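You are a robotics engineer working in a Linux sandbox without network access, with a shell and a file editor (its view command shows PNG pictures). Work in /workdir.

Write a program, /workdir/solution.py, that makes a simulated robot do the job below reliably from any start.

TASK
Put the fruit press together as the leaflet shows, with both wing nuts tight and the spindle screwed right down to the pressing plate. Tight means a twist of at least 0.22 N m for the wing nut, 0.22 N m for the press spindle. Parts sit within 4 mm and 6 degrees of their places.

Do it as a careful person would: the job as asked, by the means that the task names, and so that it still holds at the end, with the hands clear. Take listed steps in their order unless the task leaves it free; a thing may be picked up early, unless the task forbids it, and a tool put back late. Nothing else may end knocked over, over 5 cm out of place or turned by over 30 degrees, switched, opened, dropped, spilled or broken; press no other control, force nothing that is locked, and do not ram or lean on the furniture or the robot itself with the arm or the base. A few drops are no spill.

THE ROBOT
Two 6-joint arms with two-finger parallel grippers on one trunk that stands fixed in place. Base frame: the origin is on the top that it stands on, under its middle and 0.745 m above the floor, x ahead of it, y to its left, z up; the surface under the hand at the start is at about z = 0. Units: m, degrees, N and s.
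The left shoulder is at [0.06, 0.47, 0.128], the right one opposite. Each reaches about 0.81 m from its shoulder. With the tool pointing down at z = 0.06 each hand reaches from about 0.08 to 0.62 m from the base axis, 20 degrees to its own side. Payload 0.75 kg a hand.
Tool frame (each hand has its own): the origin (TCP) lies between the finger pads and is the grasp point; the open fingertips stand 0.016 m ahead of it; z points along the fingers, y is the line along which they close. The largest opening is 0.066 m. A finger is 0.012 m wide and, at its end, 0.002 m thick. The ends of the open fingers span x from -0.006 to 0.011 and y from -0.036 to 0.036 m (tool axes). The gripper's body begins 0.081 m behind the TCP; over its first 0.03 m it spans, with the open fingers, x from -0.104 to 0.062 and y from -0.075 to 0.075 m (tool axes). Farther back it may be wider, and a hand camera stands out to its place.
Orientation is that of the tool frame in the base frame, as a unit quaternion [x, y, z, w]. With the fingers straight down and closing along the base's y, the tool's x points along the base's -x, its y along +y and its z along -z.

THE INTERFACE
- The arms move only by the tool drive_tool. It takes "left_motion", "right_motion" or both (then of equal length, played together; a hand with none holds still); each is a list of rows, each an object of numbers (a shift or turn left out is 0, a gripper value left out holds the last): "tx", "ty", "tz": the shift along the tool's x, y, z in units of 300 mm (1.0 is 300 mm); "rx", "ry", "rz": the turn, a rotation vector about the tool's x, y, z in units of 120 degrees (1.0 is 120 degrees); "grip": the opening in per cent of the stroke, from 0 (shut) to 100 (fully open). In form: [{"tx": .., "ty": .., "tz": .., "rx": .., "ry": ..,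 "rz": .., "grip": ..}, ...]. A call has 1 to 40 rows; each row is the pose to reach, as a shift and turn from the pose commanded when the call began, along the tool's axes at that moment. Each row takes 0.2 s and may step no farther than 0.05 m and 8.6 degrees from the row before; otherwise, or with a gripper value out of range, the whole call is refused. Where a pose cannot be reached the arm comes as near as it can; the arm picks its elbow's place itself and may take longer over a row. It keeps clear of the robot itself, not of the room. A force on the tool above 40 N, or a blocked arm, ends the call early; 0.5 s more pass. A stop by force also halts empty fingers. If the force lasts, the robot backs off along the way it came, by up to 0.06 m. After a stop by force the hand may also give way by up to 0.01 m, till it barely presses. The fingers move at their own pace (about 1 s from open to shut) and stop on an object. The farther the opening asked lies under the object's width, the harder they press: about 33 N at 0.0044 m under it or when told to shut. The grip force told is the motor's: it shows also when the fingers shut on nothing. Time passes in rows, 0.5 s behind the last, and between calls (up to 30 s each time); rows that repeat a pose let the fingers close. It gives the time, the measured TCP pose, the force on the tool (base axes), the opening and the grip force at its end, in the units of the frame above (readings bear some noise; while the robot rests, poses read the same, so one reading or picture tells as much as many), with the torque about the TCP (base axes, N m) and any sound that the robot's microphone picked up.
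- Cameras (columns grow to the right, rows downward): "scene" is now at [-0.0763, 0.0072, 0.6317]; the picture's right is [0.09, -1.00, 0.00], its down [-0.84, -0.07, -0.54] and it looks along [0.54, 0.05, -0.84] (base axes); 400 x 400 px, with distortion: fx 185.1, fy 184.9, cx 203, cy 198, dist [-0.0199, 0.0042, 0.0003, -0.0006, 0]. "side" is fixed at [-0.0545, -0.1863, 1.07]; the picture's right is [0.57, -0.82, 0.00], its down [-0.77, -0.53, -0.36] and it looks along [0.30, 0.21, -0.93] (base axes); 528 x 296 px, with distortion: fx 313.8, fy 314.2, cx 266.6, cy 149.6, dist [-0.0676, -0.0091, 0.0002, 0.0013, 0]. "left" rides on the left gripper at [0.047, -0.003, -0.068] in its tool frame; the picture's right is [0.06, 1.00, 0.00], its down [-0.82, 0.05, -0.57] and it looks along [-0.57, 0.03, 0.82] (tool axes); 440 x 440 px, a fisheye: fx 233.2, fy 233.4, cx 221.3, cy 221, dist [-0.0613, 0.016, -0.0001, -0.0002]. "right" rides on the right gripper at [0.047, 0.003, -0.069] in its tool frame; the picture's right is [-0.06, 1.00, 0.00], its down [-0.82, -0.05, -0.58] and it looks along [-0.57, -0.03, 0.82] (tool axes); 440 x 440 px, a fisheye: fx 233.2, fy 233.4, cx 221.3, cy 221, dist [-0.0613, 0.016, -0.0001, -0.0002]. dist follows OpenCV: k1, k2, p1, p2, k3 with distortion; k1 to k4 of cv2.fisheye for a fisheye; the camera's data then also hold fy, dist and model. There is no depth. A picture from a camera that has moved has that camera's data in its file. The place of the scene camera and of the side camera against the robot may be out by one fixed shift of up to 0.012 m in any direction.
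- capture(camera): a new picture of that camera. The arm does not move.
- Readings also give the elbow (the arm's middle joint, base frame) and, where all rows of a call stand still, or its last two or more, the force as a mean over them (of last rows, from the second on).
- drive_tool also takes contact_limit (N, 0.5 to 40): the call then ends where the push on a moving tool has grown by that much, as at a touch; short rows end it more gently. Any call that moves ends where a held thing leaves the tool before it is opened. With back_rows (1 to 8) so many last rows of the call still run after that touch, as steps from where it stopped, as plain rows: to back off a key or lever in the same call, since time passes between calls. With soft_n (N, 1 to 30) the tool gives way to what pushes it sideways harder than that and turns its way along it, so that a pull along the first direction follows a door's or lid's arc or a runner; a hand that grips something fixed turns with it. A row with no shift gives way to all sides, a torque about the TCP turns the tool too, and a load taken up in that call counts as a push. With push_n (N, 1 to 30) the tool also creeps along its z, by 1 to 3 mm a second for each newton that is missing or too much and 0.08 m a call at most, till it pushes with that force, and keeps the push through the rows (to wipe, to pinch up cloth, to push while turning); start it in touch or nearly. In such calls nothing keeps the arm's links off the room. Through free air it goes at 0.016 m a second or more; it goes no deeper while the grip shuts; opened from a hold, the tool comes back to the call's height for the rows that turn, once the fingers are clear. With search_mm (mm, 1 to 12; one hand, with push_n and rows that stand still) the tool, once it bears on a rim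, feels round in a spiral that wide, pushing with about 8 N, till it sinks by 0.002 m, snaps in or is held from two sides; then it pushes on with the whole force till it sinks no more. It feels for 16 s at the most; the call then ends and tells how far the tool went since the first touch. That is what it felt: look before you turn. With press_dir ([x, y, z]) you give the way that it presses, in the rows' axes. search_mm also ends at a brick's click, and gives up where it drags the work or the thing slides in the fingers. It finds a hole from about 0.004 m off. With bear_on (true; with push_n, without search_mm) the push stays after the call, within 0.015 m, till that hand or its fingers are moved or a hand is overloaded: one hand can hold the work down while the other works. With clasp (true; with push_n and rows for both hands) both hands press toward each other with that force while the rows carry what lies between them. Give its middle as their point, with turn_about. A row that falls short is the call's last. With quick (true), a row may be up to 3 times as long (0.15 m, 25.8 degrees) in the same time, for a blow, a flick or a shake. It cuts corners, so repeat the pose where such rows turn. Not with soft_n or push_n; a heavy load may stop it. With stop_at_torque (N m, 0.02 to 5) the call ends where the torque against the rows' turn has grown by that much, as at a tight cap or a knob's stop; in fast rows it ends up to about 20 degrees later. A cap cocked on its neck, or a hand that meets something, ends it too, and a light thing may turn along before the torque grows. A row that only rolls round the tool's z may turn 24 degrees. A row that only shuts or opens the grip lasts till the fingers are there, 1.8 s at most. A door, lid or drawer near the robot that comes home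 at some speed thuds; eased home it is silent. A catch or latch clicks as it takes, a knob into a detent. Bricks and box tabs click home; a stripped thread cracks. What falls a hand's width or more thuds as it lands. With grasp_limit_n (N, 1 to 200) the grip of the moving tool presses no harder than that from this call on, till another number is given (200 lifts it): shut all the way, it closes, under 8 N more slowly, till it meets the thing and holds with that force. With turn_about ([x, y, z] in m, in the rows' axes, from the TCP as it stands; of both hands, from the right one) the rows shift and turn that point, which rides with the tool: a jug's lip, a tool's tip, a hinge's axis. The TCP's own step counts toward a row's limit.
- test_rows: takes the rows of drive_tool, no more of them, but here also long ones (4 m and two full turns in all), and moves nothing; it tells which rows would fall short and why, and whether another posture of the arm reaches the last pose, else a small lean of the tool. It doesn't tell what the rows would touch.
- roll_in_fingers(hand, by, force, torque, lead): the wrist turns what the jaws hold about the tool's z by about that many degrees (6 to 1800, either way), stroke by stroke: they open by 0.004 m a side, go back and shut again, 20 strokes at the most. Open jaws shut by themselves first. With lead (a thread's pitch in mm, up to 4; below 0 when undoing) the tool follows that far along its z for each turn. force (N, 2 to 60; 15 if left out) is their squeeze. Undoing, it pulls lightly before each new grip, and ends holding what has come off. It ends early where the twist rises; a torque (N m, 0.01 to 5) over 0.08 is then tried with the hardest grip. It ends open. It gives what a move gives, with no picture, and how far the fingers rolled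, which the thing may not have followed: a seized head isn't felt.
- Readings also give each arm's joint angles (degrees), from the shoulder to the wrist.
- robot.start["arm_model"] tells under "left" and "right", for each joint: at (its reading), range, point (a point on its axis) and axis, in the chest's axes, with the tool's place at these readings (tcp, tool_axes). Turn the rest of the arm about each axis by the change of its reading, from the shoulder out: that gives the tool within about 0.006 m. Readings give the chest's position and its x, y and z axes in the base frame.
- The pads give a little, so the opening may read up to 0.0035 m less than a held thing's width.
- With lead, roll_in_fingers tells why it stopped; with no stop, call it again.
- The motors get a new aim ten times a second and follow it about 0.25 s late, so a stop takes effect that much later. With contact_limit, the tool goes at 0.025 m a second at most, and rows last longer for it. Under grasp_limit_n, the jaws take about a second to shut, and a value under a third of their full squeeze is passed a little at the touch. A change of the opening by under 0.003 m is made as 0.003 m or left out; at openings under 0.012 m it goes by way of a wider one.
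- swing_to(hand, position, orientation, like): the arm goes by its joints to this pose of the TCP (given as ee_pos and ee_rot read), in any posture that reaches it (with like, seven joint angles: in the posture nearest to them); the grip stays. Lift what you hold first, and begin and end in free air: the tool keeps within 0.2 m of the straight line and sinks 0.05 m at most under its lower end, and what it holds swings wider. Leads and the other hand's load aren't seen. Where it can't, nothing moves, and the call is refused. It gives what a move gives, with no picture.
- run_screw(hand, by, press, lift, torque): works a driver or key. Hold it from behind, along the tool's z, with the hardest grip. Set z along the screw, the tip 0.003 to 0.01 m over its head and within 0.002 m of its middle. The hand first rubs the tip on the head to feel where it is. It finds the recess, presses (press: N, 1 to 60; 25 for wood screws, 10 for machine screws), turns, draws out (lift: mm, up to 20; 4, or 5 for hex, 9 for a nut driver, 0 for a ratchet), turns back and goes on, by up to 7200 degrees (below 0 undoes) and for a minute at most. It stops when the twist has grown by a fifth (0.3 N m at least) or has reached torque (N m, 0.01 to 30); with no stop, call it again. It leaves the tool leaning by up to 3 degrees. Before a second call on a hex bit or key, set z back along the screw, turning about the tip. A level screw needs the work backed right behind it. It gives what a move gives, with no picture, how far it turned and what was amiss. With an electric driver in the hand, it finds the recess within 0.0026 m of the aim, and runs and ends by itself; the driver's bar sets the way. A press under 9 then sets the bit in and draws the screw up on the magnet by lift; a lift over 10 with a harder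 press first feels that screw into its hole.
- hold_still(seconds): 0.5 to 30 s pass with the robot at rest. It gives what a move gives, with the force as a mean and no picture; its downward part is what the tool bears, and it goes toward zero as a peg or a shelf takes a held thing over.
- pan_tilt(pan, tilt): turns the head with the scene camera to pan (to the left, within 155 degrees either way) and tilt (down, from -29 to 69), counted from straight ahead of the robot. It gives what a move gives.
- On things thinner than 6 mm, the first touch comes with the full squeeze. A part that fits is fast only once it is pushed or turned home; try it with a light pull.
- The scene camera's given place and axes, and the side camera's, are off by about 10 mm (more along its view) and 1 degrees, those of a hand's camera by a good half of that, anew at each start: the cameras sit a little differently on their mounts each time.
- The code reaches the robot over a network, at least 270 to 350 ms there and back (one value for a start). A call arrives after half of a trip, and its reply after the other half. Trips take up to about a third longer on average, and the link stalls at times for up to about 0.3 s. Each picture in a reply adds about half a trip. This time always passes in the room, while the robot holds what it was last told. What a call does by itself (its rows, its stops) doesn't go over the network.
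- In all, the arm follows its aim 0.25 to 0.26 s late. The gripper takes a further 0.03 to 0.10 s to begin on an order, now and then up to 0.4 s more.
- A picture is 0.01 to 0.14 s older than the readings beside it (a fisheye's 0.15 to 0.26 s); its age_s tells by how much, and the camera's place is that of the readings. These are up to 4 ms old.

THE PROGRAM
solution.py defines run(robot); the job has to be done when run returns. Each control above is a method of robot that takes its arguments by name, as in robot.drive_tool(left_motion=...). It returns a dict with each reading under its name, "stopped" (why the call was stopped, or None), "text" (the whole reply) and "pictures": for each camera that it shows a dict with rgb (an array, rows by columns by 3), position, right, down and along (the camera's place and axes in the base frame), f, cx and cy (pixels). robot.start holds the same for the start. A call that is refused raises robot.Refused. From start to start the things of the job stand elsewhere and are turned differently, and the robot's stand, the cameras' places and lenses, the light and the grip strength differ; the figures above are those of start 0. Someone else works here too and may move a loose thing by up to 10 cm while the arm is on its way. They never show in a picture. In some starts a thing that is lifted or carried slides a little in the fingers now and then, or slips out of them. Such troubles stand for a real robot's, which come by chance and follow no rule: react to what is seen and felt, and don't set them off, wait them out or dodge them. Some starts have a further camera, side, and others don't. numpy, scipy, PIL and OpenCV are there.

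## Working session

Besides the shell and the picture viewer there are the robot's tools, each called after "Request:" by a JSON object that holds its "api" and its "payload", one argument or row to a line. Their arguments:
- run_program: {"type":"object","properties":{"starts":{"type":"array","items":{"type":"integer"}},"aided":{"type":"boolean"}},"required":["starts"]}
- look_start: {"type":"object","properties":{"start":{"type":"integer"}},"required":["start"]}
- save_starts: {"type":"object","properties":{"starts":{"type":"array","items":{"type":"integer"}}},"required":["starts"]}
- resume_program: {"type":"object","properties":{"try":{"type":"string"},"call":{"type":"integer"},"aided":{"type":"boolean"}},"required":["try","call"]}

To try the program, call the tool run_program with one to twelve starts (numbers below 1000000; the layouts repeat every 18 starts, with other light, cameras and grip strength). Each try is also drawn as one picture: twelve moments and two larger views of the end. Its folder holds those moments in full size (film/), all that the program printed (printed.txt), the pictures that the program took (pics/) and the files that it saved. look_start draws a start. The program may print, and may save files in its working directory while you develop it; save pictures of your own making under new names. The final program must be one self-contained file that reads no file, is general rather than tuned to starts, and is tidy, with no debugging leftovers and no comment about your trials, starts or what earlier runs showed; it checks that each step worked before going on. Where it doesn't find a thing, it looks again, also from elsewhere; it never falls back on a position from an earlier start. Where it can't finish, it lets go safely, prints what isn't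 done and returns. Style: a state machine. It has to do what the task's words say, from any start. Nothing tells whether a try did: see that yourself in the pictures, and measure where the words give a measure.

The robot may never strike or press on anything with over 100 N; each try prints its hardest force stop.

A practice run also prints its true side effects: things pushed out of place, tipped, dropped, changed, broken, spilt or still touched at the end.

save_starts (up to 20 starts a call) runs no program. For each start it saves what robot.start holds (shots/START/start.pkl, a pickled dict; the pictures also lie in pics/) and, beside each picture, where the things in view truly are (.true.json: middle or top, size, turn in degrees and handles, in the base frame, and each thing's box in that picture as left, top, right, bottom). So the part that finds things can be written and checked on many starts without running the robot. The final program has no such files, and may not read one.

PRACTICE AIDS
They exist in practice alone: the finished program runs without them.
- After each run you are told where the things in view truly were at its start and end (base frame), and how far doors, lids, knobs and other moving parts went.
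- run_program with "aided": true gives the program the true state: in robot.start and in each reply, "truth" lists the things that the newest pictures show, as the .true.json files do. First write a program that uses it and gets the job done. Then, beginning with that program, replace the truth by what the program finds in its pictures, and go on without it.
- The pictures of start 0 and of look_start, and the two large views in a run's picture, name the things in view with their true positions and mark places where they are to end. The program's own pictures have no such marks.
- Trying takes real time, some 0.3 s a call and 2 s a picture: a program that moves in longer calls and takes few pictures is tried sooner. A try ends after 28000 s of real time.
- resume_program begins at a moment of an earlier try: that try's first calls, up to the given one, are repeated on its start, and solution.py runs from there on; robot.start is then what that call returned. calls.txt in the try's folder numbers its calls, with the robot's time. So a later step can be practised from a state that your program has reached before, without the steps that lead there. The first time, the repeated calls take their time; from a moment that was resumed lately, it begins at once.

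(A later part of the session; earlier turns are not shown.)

```bash
cd /workdir; cat src/d_kin.py src/e_arm.py src/f_world.py
```

```text
# ---------------------------------------------------------------------- arms

UPPER_ARM, UPPER_ARM_SET, FOREARM, HAND = 0.30587, 11.23, 0.300, 0.1997
TOOL_AXES = np.array([[0, 0, 1.0], [0, 1, 0], [-1, 0, 0]])
TRAVEL = np.array([[-175, -104, 2, -175, -105, -175], [175, 70, 178, 175, 126, 175]], float)  # of the motors
EASY = np.array([[-150, -95, 14, -104, 12, -180], [150, 67, 170, 104, 126, 180]], float)  # the true joint angles that are used
MOUNTS = {'left': shift([0.0467, -0.0029, -0.0671]) @ turn([-28.06, -26.44, 83.61]),
          'right': shift([0.0470, 0.0028, -0.0690]) @ turn([-26.89, -28.52, 90.23])}


class Setback(Exception):
    """A step did not work out and has to be tried anew."""


class Nowhere(Setback):
    """There is no place or way for the arm, which has not moved."""


def spin(axis, deg):
    c, s = np.cos(np.radians(deg)), np.sin(np.radians(deg))
    i, j = (axis + 1) % 3, (axis + 2) % 3
    R = np.zeros(np.shape(deg) + (3, 3))
    R[..., axis, axis], R[..., i, i], R[..., j, j], R[..., j, i], R[..., i, j] = 1, c, c, s, -s
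    return R


class Chain:
    """The kinematics of one arm; the left one mirrors the right."""

    def __init__(self, hand):
        self.sign = -1 if hand == 'left' else 1
        self.shoulder = np.array([0.06, -0.47 * self.sign, 0.128])

    def links(self, q):
        """Elbow, wrist and tool pose for one or many rows of joint angles."""
        q = np.moveaxis(np.asarray(q, float), -1, 0)
        R = spin(2, self.sign * q[0])
        elbow = self.shoulder + UPPER_ARM * (R @ spin(1, q[1] + UPPER_ARM_SET))[..., 2]
        R = R @ spin(1, q[1] + q[2] - 90)
        wrist = elbow + FOREARM * R[..., 0]
        R = R @ spin(0, self.sign * q[3]) @ spin(1, q[4]) @ spin(0, self.sign * q[5])
        T = np.zeros(q.shape[1:] + (4, 4))
        T[..., :3, :3], T[..., :3, 3], T[..., 3, 3] = R @ TOOL_AXES, wrist + HAND * R[..., 0], 1
        return elbow, wrist, T

    def tool(self, q):
        return self.links(q)[2]

    def joints(self, T, short=0.0):
        """Joint angles for one or many tool poses; not numbers where the arm's length is more than `short` too little."""
        atan = lambda y, x: np.degrees(np.arctan2(y, x))
        acos = lambda c: np.degrees(np.arccos(np.where(abs(c) <= 1 + 1e-9, np.clip(c, -1, 1), np.nan)))
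        x, y, z = np.moveaxis(T[..., :3, 3] - HAND * T[..., :3, 2] - self.shoulder, -1, 0)
        far = np.sqrt(x * x + y * y + z * z)
        d = np.clip(UPPER_ARM + FOREARM - 0.1 * MM, far - short, far)
        bend = acos((d * d - UPPER_ARM ** 2 - FOREARM ** 2) / (2 * UPPER_ARM * FOREARM))
        lean = acos(z / far) - acos((UPPER_ARM ** 2 + d * d - FOREARM ** 2) / (2 * UPPER_ARM * d))
        W = spin(1, 90 - lean - bend) @ spin(2, -atan(y, x)) @ T[..., :3, :3] @ TOOL_AXES.T
        roll, twist = atan(W[..., 1, 0], -W[..., 2, 0]), atan(W[..., 0, 1], W[..., 0, 2])
        q = np.stack([atan(y, x), lean - UPPER_ARM_SET, bend + UPPER_ARM_SET, roll, acos(W[..., 0, 0]), twist], -1)
        return q * [self.sign, 1, 1, self.sign, 1, self.sign]

    def slack(self, q):
        """How far each joint sags under the arm's weight, and half the dead band that its friction gives it."""
        elbow, wrist, T = self.links(q + 1e-3 * np.eye(7, 6))
        heights = np.array([elbow[:, 2], wrist[:, 2], T[:, 2, 3] - wrist[:, 2]])
        upper, fore, hand = np.degrees(heights[:, :6] - heights[:, 6:]) / 1e-3
        sag = [0, 0.73, 0, 0, 0, 0] * upper + [0, 2.17, 1.75, 0, 0, 0] * fore + [0, 0.96, 0, 3.25, 1.92, 0] * hand
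        return sag, [0.33, 0.13, 0.43, 0.08, 0.09, 0.29] + [0, 1.11, 0, 0, 0, 0] * abs(fore) + [0, 0, 0, 0.8, 0.8, 0] * abs(hand)

    def jacobian(self, q, point=(0, 0, 0)):
        """Metres of a tool point and degrees of turn, in base axes, for each degree of each joint."""
        T = self.tool(q)
        moved = self.tool(q + 1e-3 * np.eye(6))
        return np.array([np.r_[apply(U, point) - apply(T, point), rotvec(U @ inv(T))] for U in moved]).T / 1e-3


def read_pose(reply, hand):
    return pose(Rotation.from_quat(reply[hand + '_ee_rot']).as_matrix(), reply[hand + '_ee_pos'])


def read_joints(reply, hand, chain):
    """The motors' angles, made finer by the pose that is read beside them."""
    q = np.delete(np.array(reply[hand + '_joint angles'], float), 2)
    T = read_pose(reply, hand)
    miss = np.r_[T[:3, 3] - chain.tool(q)[:3, 3], rotvec(T @ inv(chain.tool(q)))]
    weight = np.array([1 / 6e-5] * 3 + [1 / 0.04] * 3)
    J = chain.jacobian(q) * weight[:, None]
    return q + np.linalg.solve(J.T @ J + np.eye(6) / 0.03 ** 2, J.T @ (miss * weight))


OPEN = 0.066
QUICK = 2.2  # how many times as long quick rows are


class Arm:
    """One arm in true joint angles: the motors' readings plus calibrated offsets."""

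    def __init__(self, robot, hand):
        self.robot, self.hand, self.chain = robot, hand, Chain(hand)
        self.offset, self.bias, self.drag = np.zeros((3, 6))
        self.mount = self.finger_view = MOUNTS[hand]
        self.held = self.grasp = self.width = None
        self.misses = 0
        self.note(robot.start)
        self.anchor()

    def note(self, reply):
        self.reply, self.read = reply, read_joints(reply, self.hand, self.chain)
        self.opening = reply[self.hand + '_opening']

    def anchor(self):
        """Order the arm to stay where it is by an absolute pose: rows count from the commanded one, which is never read."""
        self.command, self.ordered = read_pose(self.reply, self.hand), self.read
        angles = self.read + self.bias + self.chain.slack(self.q)[0]
        T = self.chain.tool(angles)
        with suppress(self.robot.Refused):
            self.note(self.robot.swing_to(hand=self.hand, position=T[:3, 3].tolist(), like=np.insert(self.read, 2, 0).tolist(),
                                          orientation=Rotation.from_matrix(T[:3, :3]).as_quat().tolist()))
            self.command, self.ordered = T, angles

    @property
    def q(self):
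        return self.read + self.offset

    @property
    def T(self):
        return self.chain.tool(self.q)

    @property
    def limits(self):
        return np.clip(TRAVEL + self.offset + [[1.5], [-1.5]], *EASY)

    def easy(self, q):
        """Whether each row of joint angles is a posture that the arm takes with ease."""
        return np.all((q > self.limits[0]) & (q < self.limits[1]), -1)

    @property
    def height(self):
        """How far the lowest fingertip is above the table."""
        return min(apply(self.T, finger(side, self.opening)[:2])[:, 2].min() for side in (1, -1))

    @property
    def robbed(self):
        """Whether the held thing has left the fingers."""
        return bool(self.held) and self.opening < self.width - 0.004

    @property
    def twist(self):
        """The torque with which the tool turns something clockwise, seen from above."""
        return self.reply[self.hand + '_ft_torque'][2]

    def send(self, angles, grip=None, **options):
        """Order rows of motor angles. Returns why the robot stopped, or None."""
        for first in range(0, len(angles), 40):
            poses, rows, turned = self.chain.tool(angles[first:first + 40]), [], np.zeros(3)
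            for T in poses:
                step = inv(self.command) @ T
                short = rotvec(step)
                turned = min(short, short * (1 - 360 / (norm(short) + 1e-9)), key=lambda v: norm(v - turned))
                rows.append(dict(zip(('tx', 'ty', 'tz', 'rx', 'ry', 'rz'), map(float, np.r_[step[:3, 3] / 0.3, turned / 120]))))
                if grip is not None:
                    rows[-1]['grip'] = float(np.clip(100 * grip / OPEN, 0, 100))
            self.note(self.robot.drive_tool(**{self.hand + '_motion': rows}, **options))
            stopped = self.reply['stopped']
            if not stopped and 'out of reach' in self.reply['text']:
                log('SHORT', [line for line in self.reply['text'].splitlines() if 'out of reach' in line])  # dev
                self.anchor()
                if abs(self.read - angles[-1]).max() > 4:
                    raise Setback('the %s arm fell short' % self.hand)
                return None
            if stopped:
                log('STOP', stopped, self.T[:3, 3] / MM, self.opening, self.twist)  # dev
                self.anchor()
                log('  anchored', self.T[:3, 3] / MM, self.twist, self.reply['stopped'])  # dev
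                return stopped
            self.command = poses[-1]
        self.ordered = angles[-1]
        return None

    def spaced(self, angles, pace):
        """The rows with more put between wherever one would step too far."""
        rows, last = [], self.ordered
        for q in angles:
            distance, turned = gap(self.chain.tool(last), self.chain.tool(q))
            count = int(max(distance / 0.044, turned / 8.0) / pace) + 1
            rows += [last + (q - last) * (k + 1) / count for k in range(count)]
            last = q
        return np.array(rows)

    def follow(self, path, grip=None, free=True, **options):
        """Go through rows of true joint angles, leading each joint by its sag and its dead band.

        A free move that ends where it should also teaches what is left of each joint's error."""
        if not np.isfinite(path).all():
            raise Setback('out of reach')
        before, last, way, rows = self.read, self.q, np.zeros(6), []
        for q in path:
            moved = abs(q - last) > 0.012
            way, last = np.where(moved, np.sign(q - last), way), np.where(moved, q, last)
            sag, play = self.chain.slack(q)
            play = play + self.drag
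            rows.append(np.clip(q - self.offset + self.bias + sag + way * play, *(TRAVEL + [[0.3], [-0.3]])))
            rows[-1][2] = max(rows[-1][2], UPPER_ARM_SET + 1.5)
        stopped = self.send(self.spaced(rows, QUICK if options.get('quick') else 1), grip, **options)
        if stopped and 'stop_at_torque' not in options:
            raise Setback('the %s arm was stopped' % self.hand)
        if free and not stopped and gap(self.T, self.chain.tool(path[-1]))[0] < 0.009:
            lead = self.ordered - self.read - sag
            slid = (way != 0) & (abs(self.read - before) > 0.04)
            shown = np.where(slid, lead - way * play, np.clip(self.bias, lead - play, lead + play))
            self.drag = np.clip(self.drag + 0.08 * slid * way * (shown - self.bias), -0.15, 0.15)
            self.bias = np.clip(self.bias + np.where(slid, 0.5, 0.7) * (shown - self.bias), -0.7, 0.7)
            REC.append((self.hand, before, np.array(rows), self.read, way, self.reply[self.hand + '_wrist_force'], self.reply[self.hand + '_ft_torque'], self.held and self.held.kind))  # dev
        return stopped

    def through(self, goals, step=0.035, **options):
        """Move in joint space through the goals, easing out at the last."""
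        points = np.array([self.q] + list(goals))
        dense = np.concatenate([np.linspace(a, b, 12, endpoint=False) for a, b in zip(points, points[1:])] + [points[-1:]])
        poses = self.chain.tool(dense)
        effort = [max(d / step, a / 7.2) for d, a in map(gap, poses, poses[1:])]
        effort = np.maximum(effort, abs(np.diff(dense, axis=0)).max(1) / 12) / (QUICK if options.get('quick') else 1)
        clock = np.r_[0, np.cumsum(effort + 1e-9)]
        marks = np.r_[np.arange(clock[-1] - 0.6, 0, -1)[::-1], max(clock[-1] - 0.15, 0.85 * clock[-1]), clock[-1]]
        self.follow(np.array([np.interp(marks, clock, joint) for joint in dense.T]).T, **options)

    def straight(self, *goals, spacing=0.01):
        """Joint angles along straight lines from the tool's pose through the goals."""
        poses = [self.T]
        for start, goal in zip([self.T, *goals], goals):
            distance, turned = gap(start, goal)
            count = int(max(distance / spacing, turned / 4)) + 1
            poses += [blend(start, goal, (k + 1) / count) for k in range(count)]
        path = self.chain.joints(np.array(poses), 0.008)
        if not np.all(abs(np.diff(path, axis=0)) < 90):
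            raise Setback('out of reach')
        return path[1:]

    def line(self, *goals, step=0.015, **options):
        self.through(self.straight(*goals), step, **options)

    def miss(self, T, point=(0, 0, 0)):
        return apply(T, point) - apply(self.T, point)

    def settle(self, T, point=(0, 0, 0), within=0.8 * MM, tries=3):
        """Work the tool to a nearby pose until a point of it is there."""
        for _ in range(tries):
            log('   settle', self.miss(T, point) / MM)  # dev
            if norm(self.miss(T, point)) > 0.009:
                raise Setback('something is in the way')
            if norm(self.miss(T, point) * [1, 1, 0.4]) < within and gap(self.T, T)[1] < 0.7:
                break
            self.line(T, step=0.01)

    def press(self, T, shake=0.0):
        """Aim at a pose that something may be in the way of, circling round it by `shake` at the end."""
        ring = np.r_[circle(shake / 2, 6), circle(shake, 8), [[0, 0]]] if shake else []
        self.follow(self.straight(T, *(shift([x, y, 0]) @ T for x, y in ring), spacing=0.004), free=False)

    def swivel(self, T, axis, degrees, sink=0.0, step=7.2, **options):
        """From the pose T, turn clockwise round the plumb line through a point, sinking by `sink` on the way."""
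        shares = np.linspace(0, 1, int(abs(degrees) / step) + 2)[1:]
        return self.follow(self.chain.joints(np.array([up(-sink * s) @ about(axis, turn(Z, -degrees * s)) @ T for s in shares])), **options)

    def orbit(self, T, point, **options):
        """Turn the tool to the pose T round a point of its own."""
        goal = self.chain.joints(T)
        if not np.isfinite(goal).all():
            raise Setback('out of reach')
        poses = self.chain.tool(np.linspace(self.q, goal, int(abs(goal - self.q).max() / 10) + 2))
        points = poses[:, :3, :3] @ point + poses[:, :3, 3]
        poses[:, :3, 3] += np.linspace(points[0], points[-1], len(poses)) - points
        angles = self.chain.joints(poses[1:])
        self.through(angles[np.isfinite(angles).all(1)], **options)

    def relax(self, grip=None):
        self.follow([self.q], grip, free=False)

    def grip(self, opening):
        self.send(np.array([self.ordered]), opening)

    def look(self):
        picture = self.robot.capture(camera=self.hand)['pictures'][self.hand]
        view = View(picture, self.T @ self.mount)
        view.hide_fingers(self.finger_view, self.opening)
        view.dev = keep_shot(self, picture)  # dev
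        return view


# --------------------------------------------------------------------- world

# Room that things take: (middle, half sizes, corner radius round z), in millimetres.
BULK = {
    'base': [((0, 0, 21), (0, 0, 22), 90), ((-100, 0, 14), (10, 7, 14), 0), ((0, 0, 12), (14, 119, 12), 0)] +
            [((0, y, top / 2), (0, 0, top / 2), r) for y in (POST, -POST) for top, r in ((POST_TOP, 7.5), (STUD_TOP, 4))],
    'rack': [((0, 0, 6), (125, 30, 6), 0), ((0, 0, 14), (118, 11, 14), 0)],
    'stave': [((0, 0, 47.5), (12, 5.5, 47.5), 0)],
    'hoop': [((x, y, 7), (0, 0, 7), 9) for x, y in circle(63, 28)],
    'plate': [((0, 0, 7), (0, 0, 7), 51), ((0, 0, 56), (0, 0, 56.5), 14)],
    'beam': [((0, 0, 6), (119, 15, 6), 0)],
    'nut': [((0, 0, 6), (0, 0, 6), 9), ((0, 0, 13), (21, 2, 10), 0)],
    'spindle': [((0, 0, 33), (0, 0, 33), 6), ((0, 0, 76), (32, 7.5, 7.5), 0), ((0, 0, 76), (0, 0, 10), 11)],
    'block': [((0, 0, 17), (30, 30, 18), 0)],
    'pot': [((0, 0, 50), (0, 0, 50), 46)],
    'leaflet': [((25, 0, 145), (20, 220, 150), 0)],
    'mast': [((0, 0, 300), (0, 0, 300), 25), ((0, 0, 20), (0, 0, 20), 50)],
    'shoulder': [((0, 0, 80), (0, 0, 80), 60), ((0, 0, 12), (0, 0, 12), 105)],
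}
VAGUE = 0.015  # the further berth for things that are only seen from afar, given up grudgingly
# Balls that cover the gripper: centre and radius in the tool's frame, and the way that each goes as the fingers open.
FINGER_BALLS = [(1, 1.5, 14.5, 2), (7.5, 1.5, 14.5, 2), (0, 3, 6, 3.5), (8, 3.5, 6, 3.5), (-2, 5, -4, 5), (8, 6, -4, 5), (-4, 7, -16, 7),
                (8, 10, -16, 7), (-8, 9, -30, 8), (10, 15, -30, 8), (-13, 12, -46, 11), (10, 20, -44, 11), (-12, 20, -66, 16), (8, 24, -64, 16)]
BODY_BALLS = [(-3, y, -102, 23) for y in (-54, -27, 0, 27, 54)] + [(-82, 0, -106, 27), (-50, 0, -120, 25), (48, 0, -76, 14), (44, 0, -100, 18),
                                                                    (0, 0, -135, 38), (0, 0, -170, 38), (0, 0, -200, 42)]
GRIPPER = np.array([(x, side * y, z, r, side) for side in (1, -1) for x, y, z, r in FINGER_BALLS] +
                   [(*ball, 0) for ball in BODY_BALLS]) * [MM, MM, MM, MM, 0.5]


class Thing:
    """Something on the table. `seen` tells whether its pose stands on a close look, `sure` whether a second one agreed."""

    def __init__(self, kind, T):
        self.kind, self.T, self.shape = kind, T, SHAPES.get(kind)
        self.seen = self.sure = False
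        self.holder, self.riders = None, []
        self.hulls = []
        for middle, half, radius in BULK[kind]:
            around = (rect(2 * half[0], 2 * half[1])[:, None] + circle(radius)).reshape(-1, 2)
            self.hulls.append((loft([(around, -half[2]), (around, half[2])]).reshape(-1, 3) + middle) * MM)
        self.corners = np.concatenate(self.hulls)

    @property
    def middle(self):
        return apply(self.T, (self.corners.min(0) + self.corners.max(0)) / 2)

    @property
    def root(self):
        return self.holder.root if self.holder else self

    def attach(self, holder):
        if self.holder:
            self.holder.riders.remove(self)
        self.holder = holder
        if holder:
            holder.riders.append(self)

    def family(self):
        """The thing and all that stands on it."""
        return [self] + [thing for rider in self.riders for thing in rider.family()]

    def move(self, T):
        motion = T @ inv(self.T)
        for thing in self.family():
            thing.T = motion @ thing.T

    def laden(self):
        return Shape([(finish, apply(inv(self.T) @ thing.T, grid * MM) / MM) for thing in self.family() for finish, grid in thing.shape.solids])

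    def skin(self):
        """Points on the thing's edges, in its own frame."""
        lines = self.shape.lines
        P = np.concatenate([lines['A'] + t * (lines['B'] - lines['A']) for t in np.linspace(0, 1, 13)])
        return P[np.unique(np.round(P / 0.012), axis=0, return_index=True)[1]]

    def distance(self, P):
        local, best = apply(inv(self.T), P) / MM, np.inf
        for middle, half, radius in BULK[self.kind]:
            d = abs(local - middle) - half
            side = np.hypot(np.maximum(d[..., 0], 0), np.maximum(d[..., 1], 0)) + np.minimum(d[..., :2].max(-1), 0) - radius
            best = np.minimum(best, np.hypot(np.maximum(side, 0), np.maximum(d[..., 2], 0)) + np.minimum(np.maximum(side, d[..., 2]), 0))
        return best * MM


class World:
    """The things on the table, and ways round them."""

    def __init__(self, arms):
        self.things = [Thing('mast', np.eye(4))] + [Thing('shoulder', placed(*arm.chain.shoulder[:2])) for arm in arms]

    def add(self, kind, T):
        self.things.append(Thing(kind, T))
        return self.things[-1]

    def all(self, kind):
        return [thing for thing in self.things if thing.kind == kind]

    def distance(self, P, cap, skip=(), radius=0.0):
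        """How far each ball is from the nearest thing, up to a cap."""
        shape, radius = P.shape[:-1], np.broadcast_to(radius, P.shape[:-1]).ravel()
        P, least = P.reshape(-1, 3), np.full(len(radius), cap)
        for thing in self.things:
            if thing not in skip:
                corners, near = apply(thing.T, thing.corners), np.arange(len(P))
                for k in (1, 2, 0):
                    middle, half = (corners[:, k].min() + corners[:, k].max()) / 2, np.ptp(corners[:, k]) / 2
                    near = near[abs(P[near, k] - middle) < half + radius[near] + cap + VAGUE]
                if len(near):
                    room = thing.distance(P[near]) - radius[near]
                    least[near] = np.minimum(least[near], np.maximum(room - VAGUE, room / 8) if thing.kind in ('pot', 'leaflet') else room)
        return least.reshape(shape)

    def clearance(self, arm, angles, opening, cap, skip=(), load=np.zeros((0, 3))):
        """The least distance from the arm and its load to anything, for each row of joint angles.

        Fingertips may work close to the table, so their height counts fourfold."""
        elbow, wrist, T = arm.chain.links(angles)
        balls = np.r_[GRIPPER, np.c_[load, np.zeros((len(load), 2))]]
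        local = balls[:, :3] + np.multiply.outer(opening, balls[:, 4:] * Y)
        share = np.linspace(0.1, 0.9, 9)[:, None]
        forearm = wrist[..., None, :] + share * (elbow - wrist)[..., None, :]
        P = np.concatenate([local @ np.swapaxes(T[..., :3, :3], -1, -2) + T[..., None, :3, 3], forearm], -2)
        radius = np.r_[balls[:, 3], [0.038] * len(share)]
        height = (P[..., 2] - radius) * np.where((radius > 0) & (radius < 6 * MM), 4, 1)
        return np.minimum(height, self.distance(P, cap, [arm.held, *skip], radius)).min(-1)

    @staticmethod
    def sweep(arm, points, step):
        """Rows of joint angles through the waypoints, and how far the tool has gone at each."""
        path = np.concatenate([np.linspace(a, b, int(abs((b - a) * [1, 1, 1, 0.5, 0.5, 0.3]).max() / step) + 2) for a, b in zip(points, points[1:])])
        return path, np.r_[0, np.cumsum(norm(np.diff(arm.chain.tool(path)[:, :3, 3], axis=0), axis=1))]

    def route(self, arm, goal, opening, margin=0.025):
        """Joint-space waypoints to the goal that keep clear of things."""
        start, rng = arm.q, np.random.default_rng(0)
        load = apply(inv(arm.grasp), arm.held.skin()) if arm.held else np.zeros((0, 3))
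        raised = lambda share, lift: start + share * (goal - start) - [0, lift, 0, 0, 0, 0]
        lifted = lambda q, dz: arm.chain.joints(up(dz) @ arm.chain.tool(q))
        firsts = [[]] + [[lifted(start, dz)] for dz in (0.03, 0.06, 0.1, 0.14, 0.19)] + [[raised(0.2, lift)] for lift in (6, 14, 24)]
        lasts = [[]] + [[lifted(goal, dz)] for dz in (0.03, 0.07, 0.12)] + [[raised(*via)] for via in row((0.55, 0.9), 5, 10, 16, 24, 34)]
        options = [first + last for first in firsts for last in lasts if np.isfinite(first + last).all()]
        options.sort(key=lambda vias: self.sweep(arm, [start, *vias, goal], 6)[1][-1])
        options += [[raised(share, 18) + rng.normal(0, [4, 10, 10, 5, 8, 10]) for share in (0, 1)] for _ in range(80)]
        best = np.inf, None
        for vias in options:
            points = np.array([start] + [np.clip(via, *arm.limits) for via in vias] + [goal])
            path, way = self.sweep(arm, points, 1.5)
            room = self.clearance(arm, path, opening, margin, load=load)
            leaving = np.where(room[0] < 0.012, way, np.maximum(way - 0.07, 0))
            wanted = np.minimum(margin, np.minimum(room[0] + 0.25 * leaving, room[-1] + 0.25 * (way[-1] - way))) - 2 * MM
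            best = min(best, ((wanted - room).max(), points[1:]), key=lambda pair: pair[0])
            if best[0] <= 0:
                break
        best[0] > 0 and log('   route', len(best[1]), 'short %.1f' % (best[0] / MM))  # dev
        if best[0] > 0.5 * margin:
            raise Nowhere('no clear way')
        return best[1]
```

```bash
cd /workdir; cat src/g_survey.py src/h_plan.py src/i_eyes.py
```

```text
# -------------------------------------------------------------------- survey

# Kinds in the order in which they are sought: how many, the yaws to try, and the least score that counts.
SOUGHT = {'base': (1, range(-45, 46, 3), 0.55), 'rack': (2, range(0, 180, 3), 0.4), 'hoop': (1, [0], 0.6), 'beam': (1, range(0, 180, 3), 0.6),
          'plate': (1, [0], 0.45), 'pot': (6, [0], 0.45), 'leaflet': (1, range(-30, 31, 3), 0.45), 'block': (1, range(0, 90, 10), 0.6),
          'spindle': (1, range(0, 360, 10), 0.45), 'nut': (2, [0], 0.6)}


def survey(view):
    """Everything that one picture of the whole table shows: a list of (kind, pose on the table, score)."""
    found = []
    for kind, (count, yaws, least) in SOUGHT.items():
        span = (0.48, 0.7) if kind in ('pot', 'leaflet') else (0.32, 0.6)
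        for _ in range(count):
            score, T = search(view, kind, (0.28, 0), span, 0.004, yaws)[0]
            if score < least:
                break
            found.append((kind, T @ turn(Y, 30 * (kind == 'leaflet')), score))
            for corners in Thing(kind, T).hulls if kind not in ('spindle', 'leaflet') else ():
                view.hide(apply(T, corners))
            if kind == 'rack':
                view.hide(apply(T, loft([(rect(226, 12), 12), (rect(226, 12), 107)]).reshape(-1, 3) * MM))
    return found


def gauge(view, base):
    """The base's pose as a camera sees it that may be well off its believed place, and how well it matches."""
    fits = []
    for rise in (0, -0.016, 0.016):
        raised = copy.copy(view)
        raised.T = up(rise) @ view.T
        T = up(-rise) @ search(raised, 'base', base.T[:2, 3], (0.06, 0.06), 0.002, [heading(base.T[:3, 0])])[0][1]
        fits += [fit(view, base.shape, T @ turn(Z, yaw), (8, 8, 8, 2, 2, 4), (16, 6, 4, 3, 2), pivot=T @ up(0.04)) for yaw in (0, -7, 7)]
    return max(fits, key=lambda found: found[1])[:2]


def calibrate(sightings, base):
    """Find both arms' joint offsets and camera mounts from (arm, motor angles, base in the camera's frame).

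    Returns the base's pose and the share of the sightings that agree with it."""
    arms = list(dict.fromkeys(arm for arm, _, _ in sightings))
    sigma = np.r_[30, 30, 10, np.tile([1, 1, 1, 2, 2, 2, 0.3, 0.8, 0.8, 0.2, 0.2, 0.2], len(arms))]
    moved = lambda x: base @ placed(x[0] * MM, x[1] * MM, x[2])

    def errors(x):
        rows = []
        for arm, read, seen in sightings:
            own = x[3:].reshape(-1, 12)[arms.index(arm)]
            E = inv(moved(x) @ up(0.04)) @ arm.chain.tool(read + own[:6]) @ arm.finger_view @ nudge(own[6:]) @ seen @ up(0.04)
            rows.append(np.r_[E[:3, 3] / MM, rotvec(E)] / [0.4, 0.4, 0.6, 0.3, 0.3, 0.3])
        return np.array(rows)

    x = np.zeros(len(sigma))
    for scale in (1000, 30, 10, 5, 4, 4):
        E = errors(x)
        weight = np.repeat(1 / (1 + (norm(E, axis=1) / scale) ** 2), 6)
        J = np.stack([(errors(x + 1e-3 * e) - E).ravel() / 1e-3 for e in np.eye(len(x))], 1)
        x = x - np.linalg.solve(J.T * weight @ J + np.diag(sigma ** -2), J.T @ (weight * E.ravel()) + x / sigma ** 2)
    for arm, own in zip(arms, x[3:].reshape(-1, 12)):
        arm.offset, arm.mount = own[:6], arm.finger_view @ nudge(own[6:])
    log('calibration', x, norm(errors(x), axis=1))  # dev
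    return moved(x), np.mean(norm(errors(x), axis=1) < 6)


# ------------------------------------------------------------------ planning

DOWN = turn(Y, 180)
PAD, TIP = np.array([4, 0, 8]) * MM, np.array([4, 0, 11]) * MM  # points between the fingertips, in the tool's frame
STANDOFF, HOVER, PLAY = 0.045, 0.014, 0.010  # from a grip to its approach, over a rim, and of the open fingers round a thing
REGRASP = 14.0  # what it costs to put a thing down and take it anew
COMFORT = np.array([10, 10, 26, 26, 13, 15])  # degrees that each joint should stay from its limits

Hold = namedtuple('Hold', 'cost width T arm', defaults=[None])
Seat = namedtuple('Seat', 'holder place rim')
Jaws = namedtuple('Jaws', 'width closing pad')
# A screw is run down in a `grip`, and tightened by a `wrench`: fingers part open, their edges pushing on its two arms.
Thread = namedtuple('Thread', 'pitch end height grip wrench')
# How a part is held, how many turns leave it the same, how it rests, how far (mm, degrees) it may lie askew in the fingers and how much
# farther once it has slid, how far (mm) it is aimed off against the wrist's give, and the circles (m) in which it is shaken on a rim.
Part = namedtuple('Part', 'holds turns rests wobble slide lead shakes thread', defaults=[(1.5, 0, 3, 0, 5, 0), 0, (0, 0.002, 0.004), None])


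def grasp(point, closing, lean=0.0, roll=0.0, pad=PAD):
    """A tool pose from above with its pads at a point (mm); `closing` is the heading of the line on which they close.

    A positive lean lowers the camera's side."""
    return shift(np.array(point) * MM) @ turn(Z, closing - 90) @ DOWN @ turn(Y, -lean) @ turn(X, roll) @ shift(-pad)


def sideways(point, lean, roll=0.0):
    """A tool pose for a thing that lies on its side, closing along the thing's axis."""
    return shift(np.array(point) * MM) @ turn(X, 90 + roll) @ grasp((0, 0, 0), 90, lean, pad=TIP)


def lying(axis, deg, height, middle):
    return up(height * MM) @ turn(axis, deg) @ up(-middle * MM)


def turns(count):
    return [turn(Z, 360 * k / count) for k in range(count)]


def seat_pose(seat):
    return seat.holder.T @ seat.place if seat.holder else seat.place


UPRIGHT = np.eye(4)
PARTS = {
    'stave': Part([Hold(abs(lean - 15) / 8 + 2 * (lean < 0), 0.0106, grasp((0, 0, STAVE_LENGTH - 11), 90, lean))
                   for lean in (-20, -10, 0, 8, 15, 22, 30, 38)], 2, [], (1.5, 1, 1, 0.6, 2.5, 1), lead=0.8),
    'hoop': Part([Hold(abs(lean - 10) / 8, 0.016, grasp((63.2, 0, 14), 0, lean)) for lean in (0, 10, 20)],
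                 12, [UPRIGHT], (1, 1, 1, 1, 1, 0.5)),
    'plate': Part([Hold(abs(lean - 25) / 8, 0.026, grasp((0, 0, PLATE_HEIGHT - 6), 0, lean)) for lean in (15, 25, 35, 42)],
                  12, [UPRIGHT], (1, 1, 1, 2, 2, 0.5)),
    'beam': Part([Hold(abs(lean - 30) / 8 + abs(x) / 2, 0.030, grasp((x, 0, 12.5), 90, lean))
                  for x in (0, -25, 25, -50, 50) for lean in (0, 10, 20, 30, 36)],
                 2, [UPRIGHT], (1.5, 0.7, 0.7, 0.7, 1, 1)),
    'nut': Part([Hold(abs(lean) / 25, 0.041, grasp((0, 0, 20.5), 0, lean, pad=TIP))
                 for lean in (-140, -125, -108, -90, -75, -60, -48, -38, -20, 0, 20, 35, 57, 66, 78, 90, 108, 124)] +
                [Hold(6, 0.012, sideways((0, 0, 6), lean)) for lean in (-30, -15, 0, 15, 30, 45)],
                2, [lying(X, 90, 9, 9), UPRIGHT], (1, 1, 1, 3, 3, 3), lead=0.4, shakes=(0, 0.0015, 0.003),
                thread=Thread(0.00125, POST_TOP + BEAM_HEIGHT, 21.4, Jaws(0.040, 0, 0.002 * Z), Jaws(0.026, 62, 0.003 * X + 0.002 * Z))),
    'spindle': Part([Hold(abs(abs(lean) - 55) / 14 + (38 - z) / 8 + 3 * (lean < 0) + abs(roll) / 2, 0.011, grasp((0, 0, z), roll, lean, pad=TIP))
                     for z in (22, 36) for lean in (-120, -102, -85, 55, 70, 85, 102, 116) for roll in (0, -14, 14)] +
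                    [Hold(1 + abs(roll) / 2 + 5 * (x < 0), 0.015, sideways((x, 0, 76), lean, roll + over))
                     for x in (-22, 22) for lean in (-20, 0, 20, 36) for roll in (0, -18, 18) for over in (0, 180)],
                    2, [lying(X, -85.5, 8.5, 38)], (0.1, 0.5, 0.1, 1.5, 0.1, 0.5), np.zeros(6), 0, (0, 0.0015, 0.003),
                    Thread(0.00175, PLATE_FLOOR + PLATE_HEIGHT + 1.5, 76, Jaws(0.017, 90, -0.018 * Z), Jaws(0.034, 80, 0.002 * X - 0.018 * Z))),
}


class Planner:
    """Chooses the arm, the hold and the places by which a thing gets to its seat at the least cost."""

    def __init__(self, world, arms):
        self.world, self.arms = world, arms

    def strain(self, arm, angles, opening, skip):
        """The cost of each run of postures: it grows as room and joint travel run short, and is infinite without them."""
        cost = np.full(len(angles), np.inf)
        good = arm.easy(angles).all(1) & (np.ptp(angles, axis=1).max(1) < 90)
        if good.any():
            q = angles[good]
            room = self.world.clearance(arm, q, opening, 0.012, skip).min(1) / MM
            travel = np.minimum(q.min(1) - arm.limits[0], arm.limits[1] - q.max(1))
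            cost[good] = np.where(room > 0, 12 - room, np.inf) + 0.25 * np.maximum(COMFORT - travel, 0).sum(1)
        return cost

    def costs(self, thing, poses, rims, holds):
        """What it costs to take the thing from each pose, or to leave it there (rows), with each hold (columns)."""
        lifts, columns = np.array([up(rim + HOVER) for rim in rims]), []
        for hold in holds:
            T = np.array(poses) @ hold.T
            angles = hold.arm.chain.joints(np.stack([lifts @ T, T, T @ up(-STANDOFF / 2), T @ up(-STANDOFF)], 1))
            columns.append(self.strain(hold.arm, angles, hold.width + PLAY, [thing]))
        return np.array(columns).T

    def holds(self, thing):
        part = PARTS[thing.kind]
        return [hold._replace(T=S @ hold.T, arm=arm) for arm in self.arms for hold in part.holds for S in turns(part.turns)]

    def spots(self, thing):
        """Free seats on the table and in the racks where the thing can wait."""
        if thing.kind == 'stave':
            return [Seat(rack, place @ S, 0.016) for rack in self.world.all('rack') for place in SLOTS for S in turns(2)
                    if all(gap(rider.T, rack.T @ place)[0] > 0.02 for rider in rack.riders)]
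        grid = np.array([(x, y, 0.005) for x in np.arange(0.14, 0.52, 0.03) for y in np.arange(-0.39, 0.4, 0.03)])
        room, seats, skin = self.world.distance(grid, 0.11, [thing]), [], thing.skin()
        for _ in range(9):
            middle = grid[room.argmax()]
            room[norm(grid - middle, axis=1) < 0.09] = -1
            seats += [Seat(None, placed(*middle[:2], z=0.002) @ S @ rest, 0) for rest in PARTS[thing.kind].rests for S in turns(12)]
        room = self.world.distance(np.array([apply(seat.place, skin) for seat in seats]), 0.03, [thing]).min(1)
        return [seat for seat, free in zip(seats, room) if free > 0.02]

    def prospects(self, thing, goals, spots):
        """The cost still to come after putting the thing on each seat, and after lifting it with each hold."""
        seats, holds = goals + spots, self.holds(thing)
        costs = self.costs(thing, [seat_pose(seat) for seat in seats], [seat.rim for seat in seats], holds)
        after = np.r_[np.zeros(len(goals)), np.full(len(spots), np.inf)]
        for _ in range(3):
            lifted = (after[:, None] + costs).min(0) + [hold.cost for hold in holds]
            after[len(goals):] = (costs[len(goals):] + lifted).min(1) + REGRASP
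        return after, lifted

    def pick(self, things, goals, noise):
        """Which of the things to take, and how; noise stirs the choice, for another try."""
        for detours in (False, True):
            choices = []
            for thing in things:
                holds, lifted = self.holds(thing), self.prospects(thing, goals, self.spots(thing) if detours else [])[1]
                total = self.costs(thing, [thing.T], [0.016], holds)[0] + lifted
                choices += zip(total + noise * np.random.default_rng(int(noise)).random(len(holds)), [thing] * len(holds), holds)
            cost, thing, hold = min(choices, key=lambda choice: choice[0])
            if cost < REGRASP + noise:
                break
        log('PICK', thing.kind, thing.middle / MM, 'cost', cost, 'detours', detours, hold.arm.hand, 'hold %.1f' % hold.cost, 'lean %.0f' % (angle(hold.T[:3, 2], -Z) * np.sign(-hold.T[2, 0])), hold.arm.chain.joints(thing.T @ hold.T))  # dev
        if np.isinf(cost):
            raise Setback('no way to take the ' + thing.kind)
        return thing, hold

    def put(self, arm, goals):
        """Where the arm is to put what it holds: on one of the goals, or else on a spot from which they can be reached."""
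        thing, hold = arm.held, Hold(0, arm.width, arm.grasp, arm)
        for detours in (False, True):
            spots = self.spots(thing) if detours else []
            seats = goals + spots
            after = np.minimum(self.prospects(thing, goals, spots)[0], 1000) if goals else 0
            total = self.costs(thing, [seat_pose(seat) for seat in seats], [seat.rim for seat in seats], [hold])[:, 0] + after if seats else [np.inf]
            if min(total) < REGRASP:
                break
        log('PUT', thing.kind, 'cost', float(min(total)), 'goal' if np.argmin(total) < len(goals) else 'spot', seat_pose(seats[np.argmin(total)])[:3, 3] / MM, arm.chain.joints(seat_pose(seats[np.argmin(total)]) @ arm.grasp))  # dev
        if np.isinf(min(total)):
            raise Setback('nowhere to put the ' + thing.kind)
        return seats[np.argmin(total)]

    def screw_holds(self, thing, jaws, tilts):
        point = 0, 0, PARTS[thing.kind].thread.height
        return [Hold(abs(lean) / 4 + abs(roll) / 2, jaws.width, S @ grasp(point, jaws.closing, lean, roll, jaws.pad))
                for lean, roll in tilts for S in turns(2)]

    def entry(self, thing):
        """The arm that is to turn a screw, and the hold by which its open fingers come round it."""
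        arm = min(self.arms, key=lambda arm: norm(arm.chain.shoulder[:2] - thing.T[:2, 3]))
        holds = self.screw_holds(thing, PARTS[thing.kind].thread.grip, row((0, -10, 10, -20, 20, 30), 0, -7, 7, -14, 14))
        poses = np.array([[thing.T @ hold.T @ up(-back) for back in (0, 0.03, 0.06)] for hold in holds])
        total = self.strain(arm, arm.chain.joints(poses), OPEN, [thing, *self.world.all('beam')]) + [hold.cost for hold in holds]
        if np.isinf(total.min()):
            raise Setback('cannot reach the ' + thing.kind)
        return holds[total.argmin()]._replace(arm=arm)

    def stroke(self, arm, thing, jaws, most):
        """The hold that turns a screw farthest in one go, up to `most` degrees, and how far that is."""
        holds = self.screw_holds(thing, jaws, [(0, 0), (7, 0), (-7, 0), (14, 0), (-14, 0), (0, 6), (0, -6)] + row((-8, 8), -5, 5))
        sweeps = np.arange(-5, most + 6, 5)
        angles = arm.chain.joints(np.array([[thing.T @ turn(Z, -sweep) @ hold.T for sweep in sweeps] for hold in holds]))
        good = arm.easy(angles) & (angles[..., 2] > 27)
        good[:, 1:] &= abs(np.diff(angles, axis=1)).max(2) < 30
        sweep = sweeps[np.maximum(np.cumprod(good, 1).sum(1) - 2, 0)]
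        best = np.argmax(sweep - 8 * np.array([hold.cost for hold in holds]) - np.nan_to_num(abs(angles[:, 0, 5] - arm.q[5])) / 100)
        if sweep[best] < 20:
            raise Setback('cannot turn the ' + thing.kind)
        return holds[best], sweep[best]


# ------------------------------------------------------- reaching and looking

MATCHES, PRESS_MATCHES = 0.42, 0.3  # the share of a thing's edges that a picture has to meet; less for the press, which hides itself
# How far (mm, degrees) a thing at rest may be from where it was last seen.
SPREAD = {'base': (1, 1, 0.4, 0.1, 0.1, 0.4), 'rack': (4, 4, 0.5, 0.2, 0.2, 1.5), 'stave': (3, 3, 0.4, 0.5, 0.5, 2),
          'hoop': (3, 3, 0.4, 0.2, 0.2, 0.01), 'plate': (3, 3, 0.4, 0.2, 0.2, 0.01), 'beam': (3, 3, 0.5, 0.2, 0.2, 1.5),
          'block': (3, 3, 0.5, 0.2, 0.2, 5), 'nut': (2, 2, 0.5, 3, 3, 7), 'spindle': (2, 2, 0.7, 3, 3, 6)}
TABLE_CELLS = np.array(row((0.14, 0.36, 0.57), -0.42, -0.14, 0.14, 0.42))


class Eyes:
    """Moving the arms through free air, and finding things with their cameras."""

    def __init__(self, robot):
        self.robot = robot
        self.arms = Arm(robot, 'left'), Arm(robot, 'right')
        self.world, self.base = World(self.arms), None

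    def travel(self, arm, T, opening=None):
        goal = arm.chain.joints(T)
        if not np.isfinite(goal).all():
            raise Setback('out of reach')
        arm.through(self.world.route(arm, goal, max(opening or 0, arm.opening)), grip=opening)

    def park(self, arm):
        T = shift([0.27, 1.06 * arm.chain.shoulder[1], 0.27]) @ DOWN
        if gap(arm.T, T)[0] > 0.04:
            self.travel(arm, T)

    def go(self, arm, T, opening=None):
        """Take a tool to a pose, with the other arm out of its way."""
        self.park(self.arms[arm is self.arms[0]])
        self.travel(arm, T, opening)

    def vantages(self, arm, target, distance, tilts=(0, 20, 40), room=0.03):
        """Joint angles from which the hand's camera sees a point from this far."""
        poses = [shift(target) @ turn(Z, around) @ turn(Y, tilt) @ S @ DOWN @ shift([-0.03, 0, 0.068 - distance])
                 for tilt in tilts for around in range(0, 360 if tilt else 1, 30) for S in turns(12)]
        angles = arm.chain.joints(np.array(poses))
        angles = angles[arm.easy(angles) & (angles[:, 2] > 25) & np.all(abs(angles[:, 3:]) < [80, 117, 160], 1)]
        load = apply(inv(arm.grasp), arm.held.skin()) if arm.held else np.zeros((0, 3))
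        return angles[self.world.clearance(arm, angles, OPEN, 2 * room, load=load) > room]

    def face(self, target, distance, anew=False):
        """A hand camera's view of a point, from nearby, or if `anew` from another side than the hand is on."""
        for arm in sorted(self.arms, key=lambda arm: norm(arm.chain.shoulder - target) + 0.3 * bool(arm.held)):
            angles = self.vantages(arm, target, distance)
            if len(angles):
                poses = arm.chain.tool(angles)
                cost = norm((angles - arm.q) * [1, 1, 1, 1, 1, 0.4], axis=1) + 2 * abs(np.degrees(np.arccos(-poses[:, 2, 2].clip(-1, 1))) - 20)
                cost -= 1500 * anew * np.minimum(norm((poses @ arm.mount - arm.T @ arm.mount)[:, :3, 3], axis=1), 0.15)
                self.go(arm, poses[cost.argmin()], None if arm.held else OPEN)
                return arm.look()
        raise Nowhere('nowhere to look from')

    def refit(self, view, thing, sigma=None, reaches=(16, 3, 2), pivot=None, laden=False):
        """The thing's pose as the view shows it near the believed one, how well it matches, and how many edge points are in view."""
        own, shape = (thing.family(), thing.laden()) if laden or thing.kind == 'rack' else ([thing], thing.shape)
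        others = [(other.shape, other.T) for other in self.world.things
                  if other.seen and other not in own and norm(other.middle[:2] - thing.middle[:2]) < 0.2]
        pivot = shift(thing.middle) if pivot is None else pivot
        spacing = np.clip(np.ptp(thing.corners, axis=0).max() / norm(thing.middle - view.T[:3, 3]) / 20, 0.007, 0.014)
        T, score, count = fit(view, shape, thing.T, SPREAD[thing.kind] if sigma is None else sigma, reaches, others, pivot, spacing)
        keep_fit(view, thing.kind, thing.T, T, score, sigma=sigma, reaches=reaches, pivot=pivot, spacing=spacing, own=[(o.kind, o.T) for o in own], others=[(o.kind, o.T) for o in self.world.things if o.seen and o not in own and norm(o.middle[:2] - thing.middle[:2]) < 0.2])  # dev
        E = inv(pivot) @ T @ inv(thing.T) @ pivot  # dev
        log('  fit', getattr(view, 'dev', ''), thing.kind, '%.2f n%d' % (score, count), E[:3, 3] / MM, rotvec(E))  # dev
        return T, score * min(count / 25, 1), count

    def enough(self, thing):
        return PRESS_MATCHES if thing.kind in ('base', 'beam') and thing.root is self.base else MATCHES

    def detect(self, view, thing, centre, span):
        """Seek a thing round a point of the table in one view. Tells whether it is there, and if so notes its pose."""
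        kind, before, yaw = thing.kind, thing.T, heading(thing.T[:3, 0])
        rivals = [other for other in self.world.things if other.seen and other not in thing.family()
                  and (other.kind in (kind, 'stave') or other in self.base.family())]
        plain = view.without(apply(other.T, hull) for other in rivals for hull in other.hulls)
        bands = {'base': yaw + np.arange(-45, 45, 3).reshape(3, -1), 'rack': [yaw + np.arange(-90, 90, 2)], 'beam': [np.arange(0, 180, 2)]}
        guesses, best = [before] if kind == 'base' and norm(before[:2, 3] - centre) < span else [], (0, before)
        for yaws in bands.get(kind, [SOUGHT[kind][1]]):
            score, T = search(plain, kind, centre, (span, span), 0.003, yaws)[0]
            log('  search', view.dev, kind, score, T[:2, 3] / MM)  # dev
            if score > 0.25 and kind in ('nut', 'spindle'):
                score, T = match(plain, thing.shape, [placed(*T[:2, 3]) @ S @ rest for rest in PARTS[kind].rests for S in turns(36)])
                log('  match', score)  # dev
                score -= 0.1
            guesses += [T] if score > (0.1 if kind == 'base' else 0.25) else []
        for T in guesses:
            thing.move(T)
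            sigma = np.multiply(SPREAD[kind], [6, 6, 1, 1, 1, 6] if kind == 'base' else 1)
            T, score, _ = self.refit(view, thing, sigma, (6, 3, 2) if kind == 'nut' else (16, 3, 2), laden=True)
            best = max(best, (score, T), key=lambda pair: pair[0])
        found = best[0] > self.enough(thing)
        thing.move(best[1] if found else before)
        return found

    def locate(self, thing):
        """Find a thing where it was last, from two sides, or else anywhere on the table."""
        before, home = thing.middle, thing.middle[:2]
        cells = sorted(TABLE_CELLS, key=lambda cell: norm(cell - home))
        distance = 0.33 if thing is self.base else 0.27
        for centre, anew in [(home, False), (home, True)] + [(cell, anew) for cell in cells for anew in (False, True)]:
            with suppress(Nowhere):
                view = self.face(np.r_[centre, 0.02], distance, anew)
                if not self.detect(view, thing, centre, 0.15):
                    continue
                if norm(thing.middle[:2] - centre) > 0.04 and not self.detect(self.face(thing.middle, distance), thing, thing.middle[:2], 0.03):
                    continue
                thing.sure = norm(thing.middle - before) < 0.004
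                for member in thing.family() if thing.kind == 'rack' else [thing]:
                    member.seen = True
                log('LOCATED', thing.kind, thing.middle / MM, 'yaw %.0f' % heading(thing.T[:3, 0]), 'moved %.1f' % (norm(thing.middle - before) / MM))  # dev
                return
        raise Setback('cannot find the ' + thing.kind)

    def confirm(self, view, thing, sigma=None, reaches=(16, 3, 2)):
        """The thing's pose as the view shows it; it is to be sought anew if the view has something else there."""
        T, score, count = self.refit(view, thing, sigma, reaches)
        if score > self.enough(thing):
            return T
        doubted = thing.root if thing.kind == 'beam' else thing
        if count > 25 and score < self.enough(thing) * count / 100 and not doubted.sure:
            doubted.seen = False
            raise Setback('the %s is not where it was' % thing.kind)
        return thing.T

    def inspect(self, arm):
        """Look how the held thing lies in the fingers, which it may have slid in. Returns the view."""
        view, thing = arm.look(), arm.held
        thing.T = arm.T @ inv(arm.grasp)
        part = PARTS[thing.kind]
        fits = [self.refit(view, thing, sigma, (24, 3, 2), arm.T @ shift(PAD)) for sigma in (part.wobble, np.add(part.wobble, part.slide))]
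        T, score, _ = fits[int(fits[1][1] > fits[0][1] + 0.03)]
        if score > (MATCHES if thing.kind == 'spindle' else 0.3):
            thing.T, arm.grasp = T, inv(T) @ arm.T
        return view
```

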